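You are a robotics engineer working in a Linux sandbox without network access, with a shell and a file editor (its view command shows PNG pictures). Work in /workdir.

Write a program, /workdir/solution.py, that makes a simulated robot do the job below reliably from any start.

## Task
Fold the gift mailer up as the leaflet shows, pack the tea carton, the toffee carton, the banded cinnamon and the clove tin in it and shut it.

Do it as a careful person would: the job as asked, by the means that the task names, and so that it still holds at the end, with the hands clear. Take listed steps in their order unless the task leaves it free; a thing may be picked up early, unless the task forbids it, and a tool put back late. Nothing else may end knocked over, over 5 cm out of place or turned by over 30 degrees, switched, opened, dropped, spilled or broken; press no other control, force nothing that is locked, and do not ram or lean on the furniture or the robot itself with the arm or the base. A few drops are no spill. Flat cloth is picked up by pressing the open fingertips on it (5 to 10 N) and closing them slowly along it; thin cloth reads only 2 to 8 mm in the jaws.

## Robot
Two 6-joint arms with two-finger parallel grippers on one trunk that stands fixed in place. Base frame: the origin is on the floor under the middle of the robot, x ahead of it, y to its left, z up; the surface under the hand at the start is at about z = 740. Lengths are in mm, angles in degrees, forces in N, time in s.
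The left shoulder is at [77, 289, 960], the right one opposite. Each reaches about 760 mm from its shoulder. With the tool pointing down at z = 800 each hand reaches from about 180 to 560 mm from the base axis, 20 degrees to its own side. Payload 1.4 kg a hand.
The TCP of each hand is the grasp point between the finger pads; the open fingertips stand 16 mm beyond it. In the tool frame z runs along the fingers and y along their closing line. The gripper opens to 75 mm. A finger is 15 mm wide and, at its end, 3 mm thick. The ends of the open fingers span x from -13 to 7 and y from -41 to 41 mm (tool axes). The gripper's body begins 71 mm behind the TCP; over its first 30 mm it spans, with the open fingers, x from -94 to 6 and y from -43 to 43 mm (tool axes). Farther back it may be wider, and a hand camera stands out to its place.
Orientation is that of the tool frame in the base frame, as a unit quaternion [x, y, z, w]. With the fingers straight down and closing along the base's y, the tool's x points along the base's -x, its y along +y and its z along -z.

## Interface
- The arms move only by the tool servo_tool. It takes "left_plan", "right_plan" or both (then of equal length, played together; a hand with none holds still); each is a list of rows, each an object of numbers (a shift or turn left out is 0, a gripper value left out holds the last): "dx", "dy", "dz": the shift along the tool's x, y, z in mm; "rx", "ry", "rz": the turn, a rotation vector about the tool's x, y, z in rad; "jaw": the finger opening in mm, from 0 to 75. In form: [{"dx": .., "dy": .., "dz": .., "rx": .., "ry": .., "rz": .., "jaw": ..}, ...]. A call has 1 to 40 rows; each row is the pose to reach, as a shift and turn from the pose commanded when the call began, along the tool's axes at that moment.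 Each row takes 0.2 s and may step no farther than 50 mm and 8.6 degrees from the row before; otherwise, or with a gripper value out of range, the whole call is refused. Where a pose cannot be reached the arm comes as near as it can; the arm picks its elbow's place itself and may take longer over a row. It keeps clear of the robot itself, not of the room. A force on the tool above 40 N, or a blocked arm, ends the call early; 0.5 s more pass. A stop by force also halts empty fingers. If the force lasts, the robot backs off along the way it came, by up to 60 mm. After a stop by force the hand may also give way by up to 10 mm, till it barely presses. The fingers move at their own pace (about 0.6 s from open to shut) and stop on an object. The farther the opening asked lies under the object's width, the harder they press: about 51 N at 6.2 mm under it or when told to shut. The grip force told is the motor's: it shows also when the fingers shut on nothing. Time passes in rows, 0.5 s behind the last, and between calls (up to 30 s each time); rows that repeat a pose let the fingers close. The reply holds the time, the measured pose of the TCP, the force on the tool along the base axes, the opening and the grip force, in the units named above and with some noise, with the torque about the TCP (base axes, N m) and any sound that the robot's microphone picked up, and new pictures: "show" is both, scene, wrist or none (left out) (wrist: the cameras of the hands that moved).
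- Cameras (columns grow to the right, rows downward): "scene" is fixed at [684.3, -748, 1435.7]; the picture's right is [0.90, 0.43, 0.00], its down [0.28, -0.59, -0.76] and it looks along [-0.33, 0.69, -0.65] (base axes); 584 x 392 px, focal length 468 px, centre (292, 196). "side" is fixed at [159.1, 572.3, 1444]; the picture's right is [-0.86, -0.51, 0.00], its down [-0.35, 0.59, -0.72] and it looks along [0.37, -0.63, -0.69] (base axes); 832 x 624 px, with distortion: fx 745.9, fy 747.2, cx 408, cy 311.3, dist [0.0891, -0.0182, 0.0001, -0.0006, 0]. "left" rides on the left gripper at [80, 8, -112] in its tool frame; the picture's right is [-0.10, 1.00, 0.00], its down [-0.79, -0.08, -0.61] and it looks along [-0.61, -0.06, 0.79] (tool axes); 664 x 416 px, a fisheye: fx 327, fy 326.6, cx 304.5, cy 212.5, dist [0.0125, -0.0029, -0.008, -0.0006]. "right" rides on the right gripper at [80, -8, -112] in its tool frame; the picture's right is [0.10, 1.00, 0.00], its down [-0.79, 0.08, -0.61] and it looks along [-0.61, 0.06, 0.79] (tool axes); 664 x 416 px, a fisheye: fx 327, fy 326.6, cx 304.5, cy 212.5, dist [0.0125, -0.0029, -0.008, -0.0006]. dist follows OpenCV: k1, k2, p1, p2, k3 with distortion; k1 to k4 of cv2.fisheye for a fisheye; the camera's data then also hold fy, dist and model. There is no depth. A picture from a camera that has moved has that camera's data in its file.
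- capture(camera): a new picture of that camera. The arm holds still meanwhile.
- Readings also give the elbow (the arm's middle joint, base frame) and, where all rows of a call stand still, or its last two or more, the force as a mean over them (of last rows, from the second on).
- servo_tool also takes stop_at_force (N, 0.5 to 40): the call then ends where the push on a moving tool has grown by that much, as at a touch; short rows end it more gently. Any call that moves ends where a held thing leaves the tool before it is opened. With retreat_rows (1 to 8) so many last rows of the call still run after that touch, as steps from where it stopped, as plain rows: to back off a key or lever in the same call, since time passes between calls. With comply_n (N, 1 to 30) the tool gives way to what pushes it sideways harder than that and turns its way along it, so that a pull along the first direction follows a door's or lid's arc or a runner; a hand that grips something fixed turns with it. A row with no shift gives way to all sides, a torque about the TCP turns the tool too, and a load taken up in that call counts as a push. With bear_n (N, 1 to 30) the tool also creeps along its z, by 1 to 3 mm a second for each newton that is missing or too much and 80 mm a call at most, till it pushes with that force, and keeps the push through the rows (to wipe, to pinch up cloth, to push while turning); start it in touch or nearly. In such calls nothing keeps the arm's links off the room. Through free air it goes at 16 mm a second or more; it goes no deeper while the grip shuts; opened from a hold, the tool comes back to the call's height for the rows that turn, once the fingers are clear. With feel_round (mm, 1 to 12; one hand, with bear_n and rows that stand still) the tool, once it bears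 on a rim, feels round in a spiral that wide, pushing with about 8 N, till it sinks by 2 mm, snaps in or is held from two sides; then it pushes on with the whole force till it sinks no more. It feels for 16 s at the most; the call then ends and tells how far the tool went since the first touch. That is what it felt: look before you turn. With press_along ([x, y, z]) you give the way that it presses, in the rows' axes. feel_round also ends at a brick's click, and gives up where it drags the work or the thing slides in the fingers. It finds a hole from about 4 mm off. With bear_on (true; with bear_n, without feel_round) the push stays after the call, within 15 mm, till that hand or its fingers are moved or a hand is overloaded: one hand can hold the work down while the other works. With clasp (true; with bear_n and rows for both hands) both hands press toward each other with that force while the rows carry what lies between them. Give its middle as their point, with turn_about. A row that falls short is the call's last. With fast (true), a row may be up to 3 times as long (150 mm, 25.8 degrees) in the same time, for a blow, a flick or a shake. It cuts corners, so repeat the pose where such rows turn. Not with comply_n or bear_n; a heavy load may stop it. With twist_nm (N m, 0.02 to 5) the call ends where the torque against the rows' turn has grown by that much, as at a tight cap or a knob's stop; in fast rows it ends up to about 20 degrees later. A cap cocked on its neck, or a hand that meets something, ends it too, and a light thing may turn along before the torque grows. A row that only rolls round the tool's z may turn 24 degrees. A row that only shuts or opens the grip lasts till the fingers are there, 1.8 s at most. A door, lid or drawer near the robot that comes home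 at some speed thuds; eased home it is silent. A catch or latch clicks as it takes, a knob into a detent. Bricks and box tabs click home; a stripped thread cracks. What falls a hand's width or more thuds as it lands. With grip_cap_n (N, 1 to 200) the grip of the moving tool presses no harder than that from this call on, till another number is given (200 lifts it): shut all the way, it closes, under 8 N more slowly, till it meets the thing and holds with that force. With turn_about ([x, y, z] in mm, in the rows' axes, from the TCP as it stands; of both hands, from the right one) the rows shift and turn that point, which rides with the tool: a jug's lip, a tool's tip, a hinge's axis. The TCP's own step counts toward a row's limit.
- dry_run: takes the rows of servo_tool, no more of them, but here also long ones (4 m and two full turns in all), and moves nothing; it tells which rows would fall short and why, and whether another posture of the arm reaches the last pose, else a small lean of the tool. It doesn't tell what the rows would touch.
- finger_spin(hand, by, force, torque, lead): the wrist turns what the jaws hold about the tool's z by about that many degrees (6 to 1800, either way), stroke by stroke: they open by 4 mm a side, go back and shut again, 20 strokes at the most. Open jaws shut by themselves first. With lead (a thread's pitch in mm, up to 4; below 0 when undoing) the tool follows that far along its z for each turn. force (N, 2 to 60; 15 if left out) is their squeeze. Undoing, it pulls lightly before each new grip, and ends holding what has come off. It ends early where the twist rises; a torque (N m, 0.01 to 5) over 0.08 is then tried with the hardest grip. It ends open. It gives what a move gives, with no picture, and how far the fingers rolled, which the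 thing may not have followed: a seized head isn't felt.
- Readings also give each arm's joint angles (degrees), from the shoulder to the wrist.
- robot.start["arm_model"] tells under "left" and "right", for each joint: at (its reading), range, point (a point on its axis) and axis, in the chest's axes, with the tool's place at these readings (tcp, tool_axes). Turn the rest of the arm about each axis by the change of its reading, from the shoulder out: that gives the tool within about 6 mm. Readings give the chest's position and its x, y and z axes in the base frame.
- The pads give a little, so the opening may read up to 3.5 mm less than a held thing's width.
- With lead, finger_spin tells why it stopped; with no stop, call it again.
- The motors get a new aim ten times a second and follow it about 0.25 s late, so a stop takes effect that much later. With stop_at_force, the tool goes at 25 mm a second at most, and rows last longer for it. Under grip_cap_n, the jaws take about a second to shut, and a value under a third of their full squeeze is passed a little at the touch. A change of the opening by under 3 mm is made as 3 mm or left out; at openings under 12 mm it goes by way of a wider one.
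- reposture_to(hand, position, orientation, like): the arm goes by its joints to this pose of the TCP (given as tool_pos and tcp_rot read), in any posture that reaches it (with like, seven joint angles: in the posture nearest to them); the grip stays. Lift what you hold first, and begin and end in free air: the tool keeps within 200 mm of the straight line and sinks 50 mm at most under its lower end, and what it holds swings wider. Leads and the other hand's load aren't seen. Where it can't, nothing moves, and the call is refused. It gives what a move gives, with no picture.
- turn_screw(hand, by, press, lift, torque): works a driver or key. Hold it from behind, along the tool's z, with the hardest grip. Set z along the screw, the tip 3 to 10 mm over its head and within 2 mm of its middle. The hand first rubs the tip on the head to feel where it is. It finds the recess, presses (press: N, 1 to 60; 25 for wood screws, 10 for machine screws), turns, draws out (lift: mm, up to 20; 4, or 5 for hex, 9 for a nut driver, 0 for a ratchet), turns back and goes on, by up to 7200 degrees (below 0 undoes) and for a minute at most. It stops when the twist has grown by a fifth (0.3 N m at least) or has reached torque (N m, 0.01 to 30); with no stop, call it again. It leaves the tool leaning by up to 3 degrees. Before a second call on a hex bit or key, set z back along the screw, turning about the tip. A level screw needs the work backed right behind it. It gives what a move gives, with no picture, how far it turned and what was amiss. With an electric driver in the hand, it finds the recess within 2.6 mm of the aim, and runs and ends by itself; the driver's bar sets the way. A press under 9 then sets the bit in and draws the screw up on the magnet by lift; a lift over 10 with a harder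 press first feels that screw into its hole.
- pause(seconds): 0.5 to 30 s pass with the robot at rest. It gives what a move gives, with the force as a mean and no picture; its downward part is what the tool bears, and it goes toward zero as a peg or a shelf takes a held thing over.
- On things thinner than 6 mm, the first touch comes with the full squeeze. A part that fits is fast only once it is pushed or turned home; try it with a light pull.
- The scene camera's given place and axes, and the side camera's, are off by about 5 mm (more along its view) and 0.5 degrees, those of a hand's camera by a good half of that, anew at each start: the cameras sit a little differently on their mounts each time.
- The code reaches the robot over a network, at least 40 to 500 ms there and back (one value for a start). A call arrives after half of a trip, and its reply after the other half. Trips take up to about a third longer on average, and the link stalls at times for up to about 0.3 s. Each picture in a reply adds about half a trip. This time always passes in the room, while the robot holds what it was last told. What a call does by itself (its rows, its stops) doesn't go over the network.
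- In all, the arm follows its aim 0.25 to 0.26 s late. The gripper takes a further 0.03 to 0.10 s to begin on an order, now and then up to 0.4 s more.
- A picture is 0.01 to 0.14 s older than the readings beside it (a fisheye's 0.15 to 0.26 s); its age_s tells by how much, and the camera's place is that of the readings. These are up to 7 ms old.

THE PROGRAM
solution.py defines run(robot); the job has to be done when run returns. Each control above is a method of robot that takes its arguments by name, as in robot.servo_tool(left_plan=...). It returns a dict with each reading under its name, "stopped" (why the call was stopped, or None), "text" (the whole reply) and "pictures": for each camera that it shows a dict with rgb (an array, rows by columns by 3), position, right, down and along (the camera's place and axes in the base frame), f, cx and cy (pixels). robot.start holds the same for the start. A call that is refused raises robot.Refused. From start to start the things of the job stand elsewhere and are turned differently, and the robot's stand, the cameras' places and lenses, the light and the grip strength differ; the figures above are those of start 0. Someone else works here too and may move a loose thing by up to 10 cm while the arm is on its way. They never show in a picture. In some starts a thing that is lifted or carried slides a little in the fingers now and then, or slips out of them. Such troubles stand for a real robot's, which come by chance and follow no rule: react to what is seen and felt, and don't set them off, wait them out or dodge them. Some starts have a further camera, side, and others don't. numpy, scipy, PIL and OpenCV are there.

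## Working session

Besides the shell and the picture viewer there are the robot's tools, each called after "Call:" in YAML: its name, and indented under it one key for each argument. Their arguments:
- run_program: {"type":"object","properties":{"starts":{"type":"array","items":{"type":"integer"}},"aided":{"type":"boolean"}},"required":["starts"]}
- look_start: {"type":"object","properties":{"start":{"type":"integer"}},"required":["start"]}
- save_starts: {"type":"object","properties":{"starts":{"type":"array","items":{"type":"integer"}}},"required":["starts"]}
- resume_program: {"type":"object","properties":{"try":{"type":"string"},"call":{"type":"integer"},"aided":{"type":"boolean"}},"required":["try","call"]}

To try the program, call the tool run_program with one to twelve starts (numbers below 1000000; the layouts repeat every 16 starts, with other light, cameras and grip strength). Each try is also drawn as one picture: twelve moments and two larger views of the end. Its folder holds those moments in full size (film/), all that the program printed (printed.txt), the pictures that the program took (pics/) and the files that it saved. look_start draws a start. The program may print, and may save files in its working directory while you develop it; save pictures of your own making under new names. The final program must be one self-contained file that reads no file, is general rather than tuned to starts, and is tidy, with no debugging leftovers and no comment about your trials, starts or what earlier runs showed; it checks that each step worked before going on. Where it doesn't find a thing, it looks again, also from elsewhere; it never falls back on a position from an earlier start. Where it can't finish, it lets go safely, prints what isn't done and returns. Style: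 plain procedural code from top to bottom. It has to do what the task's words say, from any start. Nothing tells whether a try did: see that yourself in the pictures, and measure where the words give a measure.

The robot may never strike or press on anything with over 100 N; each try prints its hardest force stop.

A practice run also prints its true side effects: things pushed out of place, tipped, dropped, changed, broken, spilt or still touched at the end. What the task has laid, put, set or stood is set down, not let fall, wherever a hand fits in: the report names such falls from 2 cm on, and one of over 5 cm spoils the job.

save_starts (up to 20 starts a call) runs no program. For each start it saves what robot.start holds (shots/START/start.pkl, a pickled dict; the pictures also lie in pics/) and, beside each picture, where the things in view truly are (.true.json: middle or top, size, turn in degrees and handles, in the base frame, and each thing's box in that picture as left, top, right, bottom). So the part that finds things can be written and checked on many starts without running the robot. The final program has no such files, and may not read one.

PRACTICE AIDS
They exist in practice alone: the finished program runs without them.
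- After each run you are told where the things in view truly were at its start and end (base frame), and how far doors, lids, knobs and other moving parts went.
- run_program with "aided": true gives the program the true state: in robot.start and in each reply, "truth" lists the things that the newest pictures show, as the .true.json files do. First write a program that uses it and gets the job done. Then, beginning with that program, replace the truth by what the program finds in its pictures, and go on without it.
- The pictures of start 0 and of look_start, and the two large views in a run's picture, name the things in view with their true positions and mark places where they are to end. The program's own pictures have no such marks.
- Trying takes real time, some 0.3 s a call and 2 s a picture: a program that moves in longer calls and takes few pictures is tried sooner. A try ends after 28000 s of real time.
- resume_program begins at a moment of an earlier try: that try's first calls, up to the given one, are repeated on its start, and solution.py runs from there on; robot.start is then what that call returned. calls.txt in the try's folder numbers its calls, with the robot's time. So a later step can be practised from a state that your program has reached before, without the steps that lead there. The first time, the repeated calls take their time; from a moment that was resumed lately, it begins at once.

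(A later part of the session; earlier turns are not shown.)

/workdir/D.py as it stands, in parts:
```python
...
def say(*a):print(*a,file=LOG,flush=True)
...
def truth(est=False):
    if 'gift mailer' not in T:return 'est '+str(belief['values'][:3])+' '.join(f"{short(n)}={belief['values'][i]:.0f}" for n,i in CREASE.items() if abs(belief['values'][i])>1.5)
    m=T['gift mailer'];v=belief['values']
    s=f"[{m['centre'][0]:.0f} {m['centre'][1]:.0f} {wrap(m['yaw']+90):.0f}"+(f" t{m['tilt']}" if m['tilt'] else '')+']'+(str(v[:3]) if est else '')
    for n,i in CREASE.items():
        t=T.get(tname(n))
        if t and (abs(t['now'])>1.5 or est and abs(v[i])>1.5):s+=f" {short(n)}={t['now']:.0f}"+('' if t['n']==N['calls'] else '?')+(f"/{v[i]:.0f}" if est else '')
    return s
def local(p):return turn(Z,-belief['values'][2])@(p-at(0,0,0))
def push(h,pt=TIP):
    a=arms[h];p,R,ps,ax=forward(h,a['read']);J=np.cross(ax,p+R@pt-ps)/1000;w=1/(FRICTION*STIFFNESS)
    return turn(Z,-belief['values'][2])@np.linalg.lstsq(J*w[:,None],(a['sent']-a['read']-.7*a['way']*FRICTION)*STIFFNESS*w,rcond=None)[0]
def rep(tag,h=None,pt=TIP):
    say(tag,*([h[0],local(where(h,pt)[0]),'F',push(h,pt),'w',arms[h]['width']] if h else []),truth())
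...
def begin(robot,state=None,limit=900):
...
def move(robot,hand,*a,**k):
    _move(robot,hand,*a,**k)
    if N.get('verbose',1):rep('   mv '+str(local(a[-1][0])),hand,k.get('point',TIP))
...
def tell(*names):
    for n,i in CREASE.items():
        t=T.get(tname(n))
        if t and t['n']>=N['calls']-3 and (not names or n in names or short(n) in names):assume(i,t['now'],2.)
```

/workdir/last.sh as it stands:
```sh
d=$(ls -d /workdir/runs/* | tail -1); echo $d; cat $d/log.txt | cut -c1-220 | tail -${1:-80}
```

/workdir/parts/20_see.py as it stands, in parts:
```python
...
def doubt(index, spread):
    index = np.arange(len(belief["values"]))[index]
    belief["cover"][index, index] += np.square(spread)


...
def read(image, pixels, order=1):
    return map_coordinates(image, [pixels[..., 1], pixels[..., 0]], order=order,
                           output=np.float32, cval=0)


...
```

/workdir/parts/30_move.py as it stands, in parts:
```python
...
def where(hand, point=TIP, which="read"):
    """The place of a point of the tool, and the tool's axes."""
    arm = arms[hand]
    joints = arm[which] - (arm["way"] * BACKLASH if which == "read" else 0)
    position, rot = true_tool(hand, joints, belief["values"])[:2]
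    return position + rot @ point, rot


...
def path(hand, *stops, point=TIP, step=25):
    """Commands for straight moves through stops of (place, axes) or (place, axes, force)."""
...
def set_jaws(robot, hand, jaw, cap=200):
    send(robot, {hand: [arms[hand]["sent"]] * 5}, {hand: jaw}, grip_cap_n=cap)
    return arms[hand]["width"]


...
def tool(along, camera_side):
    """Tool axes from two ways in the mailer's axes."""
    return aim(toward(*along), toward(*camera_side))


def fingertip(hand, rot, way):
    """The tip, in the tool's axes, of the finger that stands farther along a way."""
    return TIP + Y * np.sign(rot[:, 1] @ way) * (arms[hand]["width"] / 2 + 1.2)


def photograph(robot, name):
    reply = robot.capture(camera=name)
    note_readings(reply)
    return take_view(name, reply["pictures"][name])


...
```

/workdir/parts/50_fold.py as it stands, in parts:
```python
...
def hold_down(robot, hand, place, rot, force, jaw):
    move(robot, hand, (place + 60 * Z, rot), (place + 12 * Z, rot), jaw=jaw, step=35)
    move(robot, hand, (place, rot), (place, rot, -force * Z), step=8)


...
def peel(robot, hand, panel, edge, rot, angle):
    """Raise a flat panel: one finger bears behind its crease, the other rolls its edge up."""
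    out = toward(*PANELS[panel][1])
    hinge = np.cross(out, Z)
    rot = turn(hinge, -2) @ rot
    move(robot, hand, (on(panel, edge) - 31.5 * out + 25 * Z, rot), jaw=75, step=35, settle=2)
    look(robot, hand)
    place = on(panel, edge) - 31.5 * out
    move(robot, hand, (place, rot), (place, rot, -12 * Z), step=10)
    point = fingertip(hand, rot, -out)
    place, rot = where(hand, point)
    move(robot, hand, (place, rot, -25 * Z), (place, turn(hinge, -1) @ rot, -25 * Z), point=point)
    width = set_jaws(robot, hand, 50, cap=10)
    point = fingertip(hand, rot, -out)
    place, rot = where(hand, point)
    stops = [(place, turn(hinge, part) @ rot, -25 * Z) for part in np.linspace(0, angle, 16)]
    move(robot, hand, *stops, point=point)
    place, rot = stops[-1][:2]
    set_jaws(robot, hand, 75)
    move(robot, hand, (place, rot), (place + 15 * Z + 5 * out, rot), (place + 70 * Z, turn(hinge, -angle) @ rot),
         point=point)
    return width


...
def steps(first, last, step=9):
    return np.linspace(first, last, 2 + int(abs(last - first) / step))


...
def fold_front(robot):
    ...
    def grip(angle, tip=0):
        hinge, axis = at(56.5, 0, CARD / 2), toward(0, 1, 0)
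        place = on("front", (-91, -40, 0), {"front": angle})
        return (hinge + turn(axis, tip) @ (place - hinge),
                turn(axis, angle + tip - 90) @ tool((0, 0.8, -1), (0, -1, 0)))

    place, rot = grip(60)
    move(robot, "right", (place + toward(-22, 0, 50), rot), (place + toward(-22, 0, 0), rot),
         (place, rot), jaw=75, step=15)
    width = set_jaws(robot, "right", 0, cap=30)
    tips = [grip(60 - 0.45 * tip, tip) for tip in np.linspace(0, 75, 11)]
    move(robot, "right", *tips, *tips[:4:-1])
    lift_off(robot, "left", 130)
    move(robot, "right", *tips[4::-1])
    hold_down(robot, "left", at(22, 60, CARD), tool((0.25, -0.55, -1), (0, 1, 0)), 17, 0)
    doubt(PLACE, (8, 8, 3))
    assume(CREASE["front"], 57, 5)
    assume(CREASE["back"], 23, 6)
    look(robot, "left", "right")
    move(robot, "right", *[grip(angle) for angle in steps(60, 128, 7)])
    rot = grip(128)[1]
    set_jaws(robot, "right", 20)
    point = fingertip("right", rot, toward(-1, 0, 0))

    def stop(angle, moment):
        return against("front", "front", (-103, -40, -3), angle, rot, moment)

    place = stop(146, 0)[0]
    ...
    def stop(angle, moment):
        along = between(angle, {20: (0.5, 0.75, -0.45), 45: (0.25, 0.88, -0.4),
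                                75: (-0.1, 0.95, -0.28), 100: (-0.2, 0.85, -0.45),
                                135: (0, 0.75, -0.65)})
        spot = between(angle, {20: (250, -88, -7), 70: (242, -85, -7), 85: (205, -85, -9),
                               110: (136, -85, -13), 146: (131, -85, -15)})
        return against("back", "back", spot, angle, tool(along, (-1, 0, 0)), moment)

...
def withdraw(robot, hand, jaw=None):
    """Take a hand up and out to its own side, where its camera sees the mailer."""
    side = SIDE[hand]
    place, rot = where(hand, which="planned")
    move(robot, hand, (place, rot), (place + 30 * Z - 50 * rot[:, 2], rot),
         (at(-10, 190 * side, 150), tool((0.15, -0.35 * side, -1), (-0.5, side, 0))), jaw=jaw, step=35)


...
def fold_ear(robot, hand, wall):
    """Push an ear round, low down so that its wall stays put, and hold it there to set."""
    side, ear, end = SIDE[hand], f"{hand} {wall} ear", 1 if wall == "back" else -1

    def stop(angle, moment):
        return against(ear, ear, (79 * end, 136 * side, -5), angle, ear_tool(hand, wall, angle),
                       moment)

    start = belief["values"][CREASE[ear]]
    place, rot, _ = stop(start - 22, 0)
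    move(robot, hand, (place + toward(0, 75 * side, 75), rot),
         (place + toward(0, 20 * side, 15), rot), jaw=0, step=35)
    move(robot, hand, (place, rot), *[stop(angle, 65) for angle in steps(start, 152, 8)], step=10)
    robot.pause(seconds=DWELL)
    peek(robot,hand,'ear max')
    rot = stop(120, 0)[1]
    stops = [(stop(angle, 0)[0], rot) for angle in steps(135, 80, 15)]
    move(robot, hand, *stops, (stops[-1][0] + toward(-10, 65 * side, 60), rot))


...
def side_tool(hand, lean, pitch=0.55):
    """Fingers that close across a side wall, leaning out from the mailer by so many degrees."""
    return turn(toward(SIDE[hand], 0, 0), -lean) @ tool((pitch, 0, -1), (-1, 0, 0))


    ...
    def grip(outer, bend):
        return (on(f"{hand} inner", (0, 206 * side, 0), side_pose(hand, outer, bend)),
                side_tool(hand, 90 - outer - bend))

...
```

```bash
cd /workdir; ./last.sh 90 | grep -v "^  fit" | cut -c1-200
```

```text
/workdir/runs/044_start4
front max r [-21.5 -41.2  30. ] F [  6.9   0.5 -20. ] w 21.6 [401 -12 5] front=122 back=23
('front', 2.9) r [-57.2 -40.  118. ] F [-0.3 -0.7  1.3] w 35.0 [401 -13 5] front=72 back=23
SAVED c call 45 t 100.6 [401 -13 5][402.  -11.6   5.1] front=72/73 back=23/22
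back max [401 -13 5] front=72 back=150 lid=6 lbe=-12? rbe=-35
 r [  -9.8 -189.2  150.8] F [ 0.2 -0.3 -0.7] w 0.0 [401 -13 5] front=72? back=150? lbe=-16 rbe=-16
SAVED d call 62 t 164.2 [401 -13 5][402.  -13.3   5.1] front=72?/73 back=150?/89 lid=1?/2 lbe=-16/-16 rbe=-16/-16
('peel', 69.9) l [-18.9 210.   71.1] F [ 0.  -0.3 -0.1] w 75.0 [400 -10 5] front=72? back=150? lbe=-16 li=17 rbe=-16?
('peel', 72.0) r [ -18.  -204.2   71.1] F [ 0.   0.2 -0. ] w 75.0 [403 -12 4] front=72? back=150? lbe=-16? li=17 rbe=-16
SAVED d2 call 82 t 221.3 [403 -12 4][403.3 -12.8   4.3] front=72?/72 back=150?/89 lid=1?/2 lbe=-16/-16 li=17/19 rbe=-16/-16 ri=-0/20
hold r [ -1.7 -36.9   5.5] F [  0.5   1.1 -21.4] w 39.8 [401 -11 4] front=72 back=80 lbe=-16? li=17 rbe=-16
ear max l [40.1 64.8 32.7] F [ 0.9 -0.7 -1. ] w 0.0 [401 -11 4] front=72 back=78 lbe=-16 li=17? rbe=-16
ear rest l [ 11.3 178.7  82.8] F [ 1.3 -1.6 -1.6] w 0.0 [401 -11 4] front=72 back=78 lbe=-16? li=17 rbe=-16
ear max l [-46.5  71.3  28. ] F [-1.  -1.  -0.6] w 0.0 [401 -11 4] front=63 back=78 lfe=155 lbe=-16 li=17? rbe=-16
ear rest l [-40.7 178.1  93.5] F [ 0.  -0.4  0.2] w 0.0 [401 -11 4] front=63 back=78 lfe=92 lbe=-16? li=17 rbe=-16
 [401 -11 4] front=63? back=78? lfe=92 lbe=-16 li=17 rbe=-16?
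 l [-12.6 190.2 148.5] F [0.1 0.4 1.2] w 0.0 [401 -11 4] front=63? back=78? lfe=92 lbe=-16 li=17 rbe=-16?
hold l [-5.7 36.3  7.8] F [  1.   -1.3 -22.7] w 39.9 [401 -11 4] front=63 back=78 lfe=92 lbe=-16 li=17 rbe=-16?
ear max r [ 43.3 -68.   31.3] F [ 1.2  0.5 -0.8] w 0.0 [402 -12 4] front=63 back=72 lfe=92 lbe=-16 li=17? rbe=150
ear rest r [  18.1 -178.    88.9] F [ 0.5  0.6 -0.7] w 0.0 [402 -12 4] front=63 back=72 lfe=92 lbe=-16 li=17? rbe=89
ear max r [-50.7 -70.9  29.6] F [-1.   0.6 -0.3] w 0.0 [402 -12 4] front=64 back=72 lfe=92 lbe=-16 li=17? rfe=156 rbe=89
ear rest r [ -44.7 -175.9   97.7] F [-0.1 -0.3  1.2] w 0.0 [402 -12 4] front=64 back=72 lfe=92 lbe=-16 li=17? rfe=93 rbe=89?
nudged r [  87.7 -161.9  104.9] F [ 0.   0.5 -0.1] w 0.0 [404 -10 6] front=64 back=76 lfe=92 lbe=-16 li=17? rfe=93? rbe=89
nudged r [ -86.  -161.8  112.1] F [-1.2 -0.5  1.8] w 0.0 [404 -10 6] front=72 back=76 lfe=92 lbe=-16 li=17? rfe=93 rbe=89
 [404 -10 6] front=72? back=76? lfe=92 lbe=-16? li=17 rfe=93 rbe=89
 l [-11.5 191.2 151.1] F [0.2 0.4 0.7] w 40.0 [404 -10 6] front=72? back=76? lfe=92 lbe=-16? li=17 rfe=93 rbe=89
SAVED e call 134 t 373.6 [404 -10 6][405.7 -10.2   5.7] front=72/73 back=76/77 lfe=92/93 lbe=-16/-16 li=17?/17 rfe=93/93 rbe=89?/89
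at r [   0.3 -189.8   29.8] F [ 0.7  0.2 -0.9] w 75.0 [404 -10 6] front=72 back=76 lfe=92 lbe=-16 li=17? rfe=93 rbe=89
gripped r [   0.8 -189.3   32. ] F [ 0.5  0.1 -0.7] w 0.0 [404 -10 6] front=72 back=76 lfe=92 lbe=-16 li=17? rfe=93 rbe=89
bent r [  -0.8 -159.    32.8] F [ 0.4 -0.4 -1. ] w 0.0 [404 -10 6] front=72 back=76 lfe=92 lbe=-16 li=17? rfe=93 rbe=89
lifted r [  -1.  -124.4   90.9] F [-0.6  0.3  1.4] w 0.0 [404 -10 6] front=72 back=76 lfe=92 lbe=-16 li=17? rfe=93 rbe=89
creased r [ -11.8 -190.1  148.5] F [0.1 0.1 0.5] w 40.0 [404 -10 6] front=72 back=76 lfe=92 lbe=-16 li=17? rfe=93 rbe=89?
SAVED f call 146 t 402.0 [404 -10 6][406.  -10.2   5.9] front=72/73 back=76/76 lfe=92/92 lbe=-16/-17 li=17?/17 rfe=93/93 rbe=89?/89
   mv [   0.  -230.5   48.4] r [  -0.6 -229.    47.4] F [ 0.4 -0.4 -0.1] w 53.1 [404 -10 6] front=72 back=76 lfe=92 lbe=-16 li=17? rfe=93? rbe=89?
   mv [   0.  -173.9   55.8] r [  -1.1 -173.1   55.3] F [-0.1 -0.5  0.1] w 53.1 [404 -10 6] front=72 back=76 lfe=92 lbe=-16 li=17? rfe=93 rbe=89
   mv [  -0.  -150.2   68. ] r [  -1.7 -148.1   71.6] F [ 0.8  0.7 -0.1] w 50.0 [404 -10 6] front=72 back=76 lfe=92 lbe=-16 li=17? rfe=93 rbe=89
   mv [   0.  -124.4   73.3] r [  -1.8 -120.4   76.6] F [ 0.8  0.4 -0. ] w 50.0 [404 -10 6] front=72 back=76 lfe=92 lbe=-16? li=17? rfe=93 rbe=89
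   mv [  -0.  -102.6   72.4] r [ -5.  -99.2  70.5] F [ 0.3  0.2 -0.3] w 50.0 [404 -10 6] front=72 back=76 lfe=92 lbe=-16 li=17? rfe=93 rbe=89
   mv [  0.  -89.1  68.1] r [ -1.2 -85.6  68.3] F [-0.7 -1.   0.5] w 50.0 [404 -10 6] front=72 back=76 lfe=92 lbe=-16 li=17? rfe=93 rbe=89
   mv [ -0.  -85.2  60.3] r [ -5.6 -87.3  53.5] F [-0.4 -0.7  0.5] w 47.0 [404 -10 6] front=72 back=76 lfe=92 lbe=-16 li=17? rfe=93 rbe=89
   mv [ -0.  -85.6  52.1] r [ -2.6 -87.   50.4] F [ 0.2 -0.1 -1. ] w 42.0 [404 -10 6] front=72 back=76 lfe=92 lbe=-16 li=17? rfe=93 rbe=89
   mv [ -0.  -87.3  42.7] r [ -0.1 -87.2  40.7] F [-0.6 -0.8  1. ] w 36.0 [404 -10 6] front=72 back=76 lfe=92 lbe=-16 li=17? rfe=93 rbe=89
   mv [ -0.  -91.1  34.1] r [  1.6 -90.   35.4] F [-0.1 -0.3  0.3] w 28.0 [404 -10 6] front=72 back=76 lfe=92 lbe=-16 li=17? rfe=93 rbe=89
   mv [  -0. -100.   26.] r [ -4.9 -96.4  20.1] F [-0.1  2.6 -2.2] w 2.2 [404 -11 6] front=72 back=76 lfe=92 lbe=-16 li=17? rfe=94 rbe=89
   mv [  -0. -100.   23.] r [ -4.1 -96.   18.7] F [  0.6   2.7 -10.9] w 2.2 [404 -11 6] front=75 back=76 lfe=92 lbe=-16 li=17? rfe=94 rbe=89
   mv [  -0. -100.   23.] r [ -4.4 -96.2  18. ] F [ 0.3  2.  -9. ] w 2.2 [404 -11 6] front=75 back=76 lfe=92 lbe=-16 li=17? rfe=94 rbe=89
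 r [ -4.4 -96.2  18. ] F [ 0.3  2.  -9. ] w 2.2 [404 -11 6] front=75 back=76 lfe=92 lbe=-16 li=17? rfe=94 rbe=89
SAVED g call 162 t 425.1 [404 -11 6][406.  -10.2   5.9] front=75/73 back=76/76 lfe=92/92 lbe=-16/-17 li=17?/17 rfe=94/93 rbe=89/89
```

```bash
cd /workdir; python - <<'E'
s=open('parts/50_fold.py').read()
s=s.replace('hold_down(robot, "left", at(22, 60, CARD), tool((0.25, -0.55, -1), (0, 1, 0)), 17, 0)','hold_down(robot, "left", at(36, 60, CARD), tool((0.03, -0.55, -1), (0, 1, 0)), 17, 0)')
s=s.replace('move(robot, "right", *[grip(angle) for angle in steps(60, 128, 7)])','move(robot, "right", *[(*grip(angle), -3 * Z) for angle in steps(60, 128, 7)], grip(128))')
s=s.replace("stop(start - 22, 0)","stop(start - 32, 0)")
s=s.replace('''    point = fingertip(hand, rot, -out)
    place, rot = where(hand, point)
    move(robot, hand, (place, rot, -25 * Z)''','''    point = fingertip(hand, rot, -out)
    place, rot = where(hand, point);dbg(robot,hand,'12N',out)
    move(robot, hand, (place, rot, -25 * Z)''')
s=s.replace('''    width = set_jaws(robot, hand, 50, cap=10)
''','''    dbg(robot,hand,'25N',out)
    width = set_jaws(robot, hand, 50, cap=10);dbg(robot,hand,'shut',out)
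''')
s=s.replace('''    move(robot, hand, *stops, point=point)
    place, rot = stops[-1][:2]
''','''    move(robot, hand, *stops, point=point);dbg(robot,hand,'rolled',out)
    place, rot = stops[-1][:2]
''')
open('parts/50_fold.py','w').write(s)
open('D.py','a').write('''
def dbg(robot,h,tag,out):
    if not N.get('dbg'):return
    photograph(robot,h);R=where(h)[1]
    say(tag,'in',local(where(h,fingertip(h,R,-out))[0]),'out',local(where(h,fingertip(h,R,out))[0]),'w',arms[h]['width'],'F',push(h),truth())
''')
E
cat > solution.py <<'E'
import sys; sys.path.insert(0,'/workdir')
from D import *
def run(robot):
    robot=begin(robot,'044_start4/d',limit=1500);N['verbose']=0;N['dbg']=1
    try:
        for h in SIDE:
            w=peel(robot,h,f'{h} inner',(-10,233.7*SIDE[h],0),side_tool(h,0,.3),44);rep(('peel',w),h);withdraw(robot,h)
            doubt(PLACE,(3,3,1));tell()
    except Trouble as e:say('TROUBLE',e)
E
```

```text
(no output)
```

Call:
resume_program:
  try: "044_start4"
  call: 62
  aided: true

```text
start 4: the program ran to its end; ended at 226 s after 26 calls; force stops 0; side effects: none; picture: runs/045_start4/film.png
truly, at the start (base frame, mm): gift mailer middle [456.0, -7.0, 741.0], turned -88.0 degrees; tea carton middle [565.0, 373.0, 750.0], turned 68.0 degrees; gift mailer inside top [460.0, -7.0, 743.0], turned -88.0 degrees; toffee carton middle [311.0, 275.0, 749.0], turned 109.0 degrees; banded cinnamon middle [339.0, -291.0, 749.0], turned 128.0 degrees; clove tin middle [448.0, -308.0, 749.0], turned 89.0 degrees; gift mailer left front ear middle [364.0, 114.0, 741.0], turned to -0.0 degrees (shut 90.0, open 0.0); gift mailer left inner wall middle [447.0, 197.0, 741.0], turned to 0.0 degrees (shut 90.0, open 0.0);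 gift mailer left wall top middle [449.0, 163.0, 741.0], turned to 0.0 degrees (shut 90.0, open 0.0); gift mailer right front ear middle [375.0, -135.0, 741.0], turned to -0.0 degrees (shut 90.0, open 0.0); gift mailer left outer wall middle [450.0, 128.0, 741.0], turned to -0.0 degrees (shut 90.0, open 0.0); gift mailer front wall middle [368.0, -11.0, 741.0], turned to 0.0 degrees (shut 90.0, open 0.0); gift mailer right outer wall middle [462.0, -142.0, 741.0], turned to -0.0 degrees (shut 90.0, open 0.0); gift mailer right wall top middle [463.0, -176.0, 741.0], turned to 0.0 degrees (shut 90.0, open 0.0); gift mailer right inner wall middle [465.0, -211.0, 741.0], turned to 0.0 degrees (shut 90.0, open 0.0); gift mailer left back ear middle [537.0, 122.0, 741.0], turned to 0.0 degrees (shut 90.0, open 0.0)
truly, at the end (base frame, mm): gift mailer middle [386.0, 1.0, 741.0], turned -82.0 degrees; tea carton middle [565.0, 373.0, 750.0], turned 68.0 degrees; gift mailer inside top [390.0, 2.0, 743.0], turned -82.0 degrees; toffee carton middle [311.0, 275.0, 749.0], turned 109.0 degrees; banded cinnamon middle [339.0, -291.0, 749.0], turned 128.0 degrees; clove tin middle [448.0, -308.0, 749.0], turned 89.0 degrees; gift mailer left lid wing middle [453.0, 127.0, 857.0], turned to 0.2 degrees (shut 90.0, open 0.0); gift mailer right lid wing middle [486.0, -102.0, 857.0], turned to -1.4 degrees (shut 90.0, open 0.0); gift mailer left inner wall middle [359.0, 201.0, 752.0], turned to 19.3 degrees (shut 90.0, open 0.0); gift mailer right inner wall middle [414.0, -201.0, 747.0], turned to 11.1 degrees (shut 90.0, open 0.0); gift mailer left back ear middle [439.0, 134.0, 769.0], turned to -16.2 degrees (shut 90.0, open 0.0); gift mailer left wall top middle [363.0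, 169.0, 742.0], turned to 0.4 degrees (shut 90.0, open 0.0); gift mailer left front ear middle [304.0, 116.0, 770.0], turned to 0.3 degrees (shut 90.0, open 0.0); gift mailer right wall top middle [410.0, -167.0, 742.0], turned to -1.6 degrees (shut 90.0, open 0.0); gift mailer right front ear middle [338.0, -132.0, 770.0], turned to 0.0 degrees (shut 90.0, open 0.0); gift mailer left outer wall middle [368.0, 135.0, 742.0], turned to 0.1 degrees (shut 90.0, open 0.0)
truly, parts that move: gift mailer left front ear turns from 90 (shut) to 0 (open) degrees: -0 at the start, -0 to 0.4 on the way, 0.3 at the end; gift mailer left inner wall turns from 90 (shut) to 0 (open) degrees: 0 at the start, 0 to 47 on the way, 19.3 at the end; gift mailer left wall top turns from 90 (shut) to 0 (open) degrees: 0 at the start, -0.4 to 0.8 on the way, 0.4 at the end; gift mailer right front ear turns from 90 (shut) to 0 (open) degrees: -0 at the start, -0 to 0.1 on the way, 0 at the end; gift mailer left outer wall turns from 90 (shut) to 0 (open) degrees: -0 at the start, -0.3 to 2.3 on the way, 0.1 at the end; gift mailer front wall turns from 90 (shut) to 0 (open) degrees: 0 at the start, 0 to 122.1 on the way, 71.9 at the end; gift mailer right outer wall turns from 90 (shut) to 0 (open) degrees: -0 at the start, -1.1 to 0.7 on the way, 0.2 at the end; gift mailer right wall top turns from 90 (shut) to 0 (open) degrees: 0 at the start, -4.5 to 0.9 on the way, -1.6 at the end
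```

```bash
cd /workdir; ./last.sh 90 | cut -c1-200; python - <<'E'
import glob,cv2,numpy as np
d=sorted(glob.glob('/workdir/runs/*'))[-1];fs=sorted(glob.glob(d+'/pics/*.png'))[-10:]
ims=[]
for f in fs:
    im=cv2.imread(f)[90:250,170:470];im=cv2.resize(im,None,fx=1.3,fy=1.3,interpolation=cv2.INTER_CUBIC);cv2.putText(im,f[-13:-4],(3,14),0,.5,(0,255,255),1);ims.append(im)
cv2.imwrite('/tmp/g.png',np.vstack([np.hstack(ims[:5]),np.hstack(ims[5:])]))
E
```

```text
/workdir/runs/045_start4
  fit ['15le'] 206 0.59 [401 -13 5][403.2 -12.9   5. ] front=72?/73 back=150?/89 lid=1?/2 lbe=-16/-16 rbe=-16?/-16
12N in [-14.9 164.2   5.1] out [-15.1 241.1   2.6] w 74.5 F [  0.9  -0.1 -14.8] [401 -13 5] front=72? back=150? lbe=-16 rbe=-16?
25N in [-18.3 168.4   2.3] out [-18.7 245.1   1.2] w 74.3 F [  0.1   3.9 -23.8] [401 -13 5] front=72? back=150? lbe=-16 rbe=-16?
shut in [-18.8 172.8   2.2] out [-19.1 244.2   1.2] w 69.0 F [ -0.1   3.9 -22.6] [401 -10 5] front=72? back=150? lbe=-16 rbe=-16?
rolled in [-15.3 168.8   6.5] out [-15.4 215.3  49.2] w 60.8 F [  0.8   3.6 -24.8] [401 -13 5] front=72? back=150? lbe=-16 li=47 rbe=-16?
('peel', 69.0) l [-18.7 210.7  70.9] F [-0.4 -0.5  1.1] w 74.8 [398 -7 6] front=72? back=150? lbe=-16 li=19 rbe=-16?
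  fit ['16ri'] 260 0.45 [398 -7 6][401.6  -8.9   5.4] front=72?/73 back=150?/89 lid=1?/2 lbe=-16?/-17 li=19/19 rbe=-16/-16
12N in [ -11.8 -163.8    4.7] out [ -12.3 -241.1    2.4] w 74.9 F [  0.5   0.2 -13.7] [398 -7 6] front=72? back=150? lbe=-16? li=19 rbe=-16
25N in [ -16.1 -166.5    1.5] out [ -16.8 -243.8    0.3] w 75.0 F [  0.1  -4.1 -24.2] [398 -7 6] front=72? back=150? lbe=-16? li=19 rbe=-16
shut in [ -15.4 -173.8    2. ] out [ -15.8 -239.3    0.6] w 63.1 F [ -0.1  -4.2 -23.4] [398 -10 6] front=72? back=150? lbe=-16? li=19 rbe=-16
rolled in [  22.8 -142.3    5.2] out [  17.9 -189.7   37.4] w 55.2 F [ -0.7  -4.1 -21.5] [399 25 13] front=72? back=150? lbe=-16 li=19 rbe=-16 ri=38
('peel', 63.1) r [ -15.5 -207.3   72.3] F [-0.2  0.2  0.7] w 75.0 [386 1 8] front=72? back=150? lbe=-16 li=19 rbe=-16 rt=-2 ri=11
```

View /tmp/g.png

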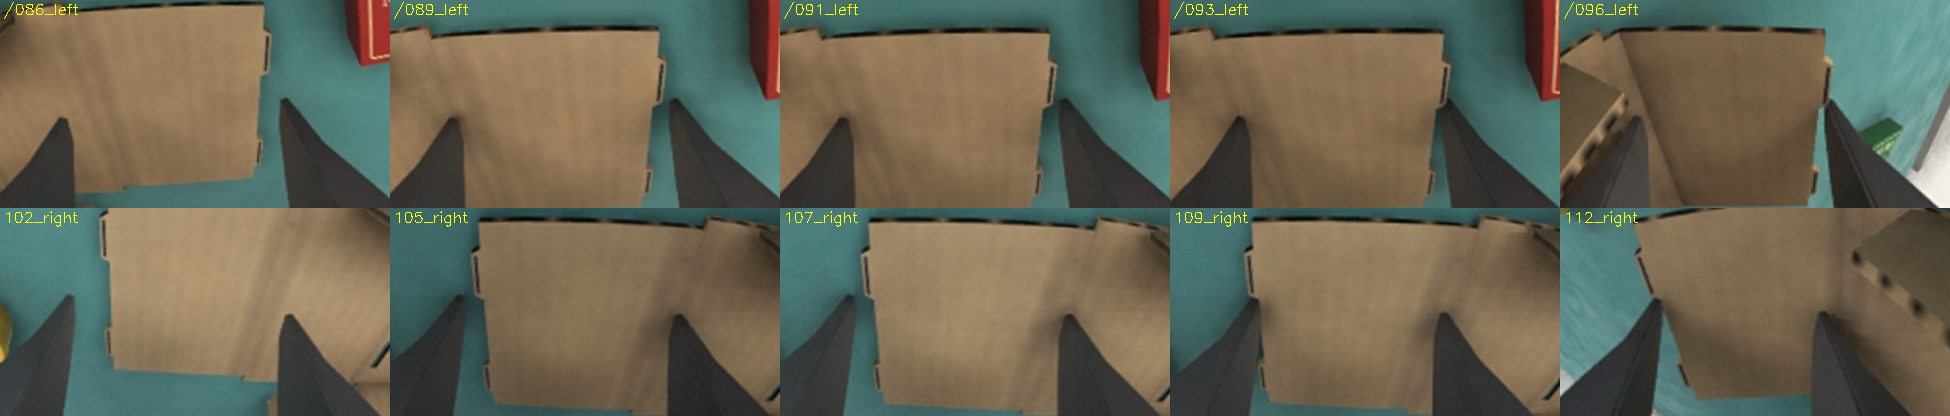

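```bash
cd /workdir; ls; ls parts; wc -l parts/* D.py F.py
```

```text
D.py
F.py
L.py
__pycache__
dev.py
kin.py
last.sh
lib0.py
parts
pics
runs
s0.pkl
shots
show.py
solution.py
start0
10_model.py
20_see.py
30_move.py
50_fold.py
  190 parts/10_model.py
  221 parts/20_see.py
  219 parts/30_move.py
  254 parts/50_fold.py
  122 D.py
   72 F.py
 1078 total
```

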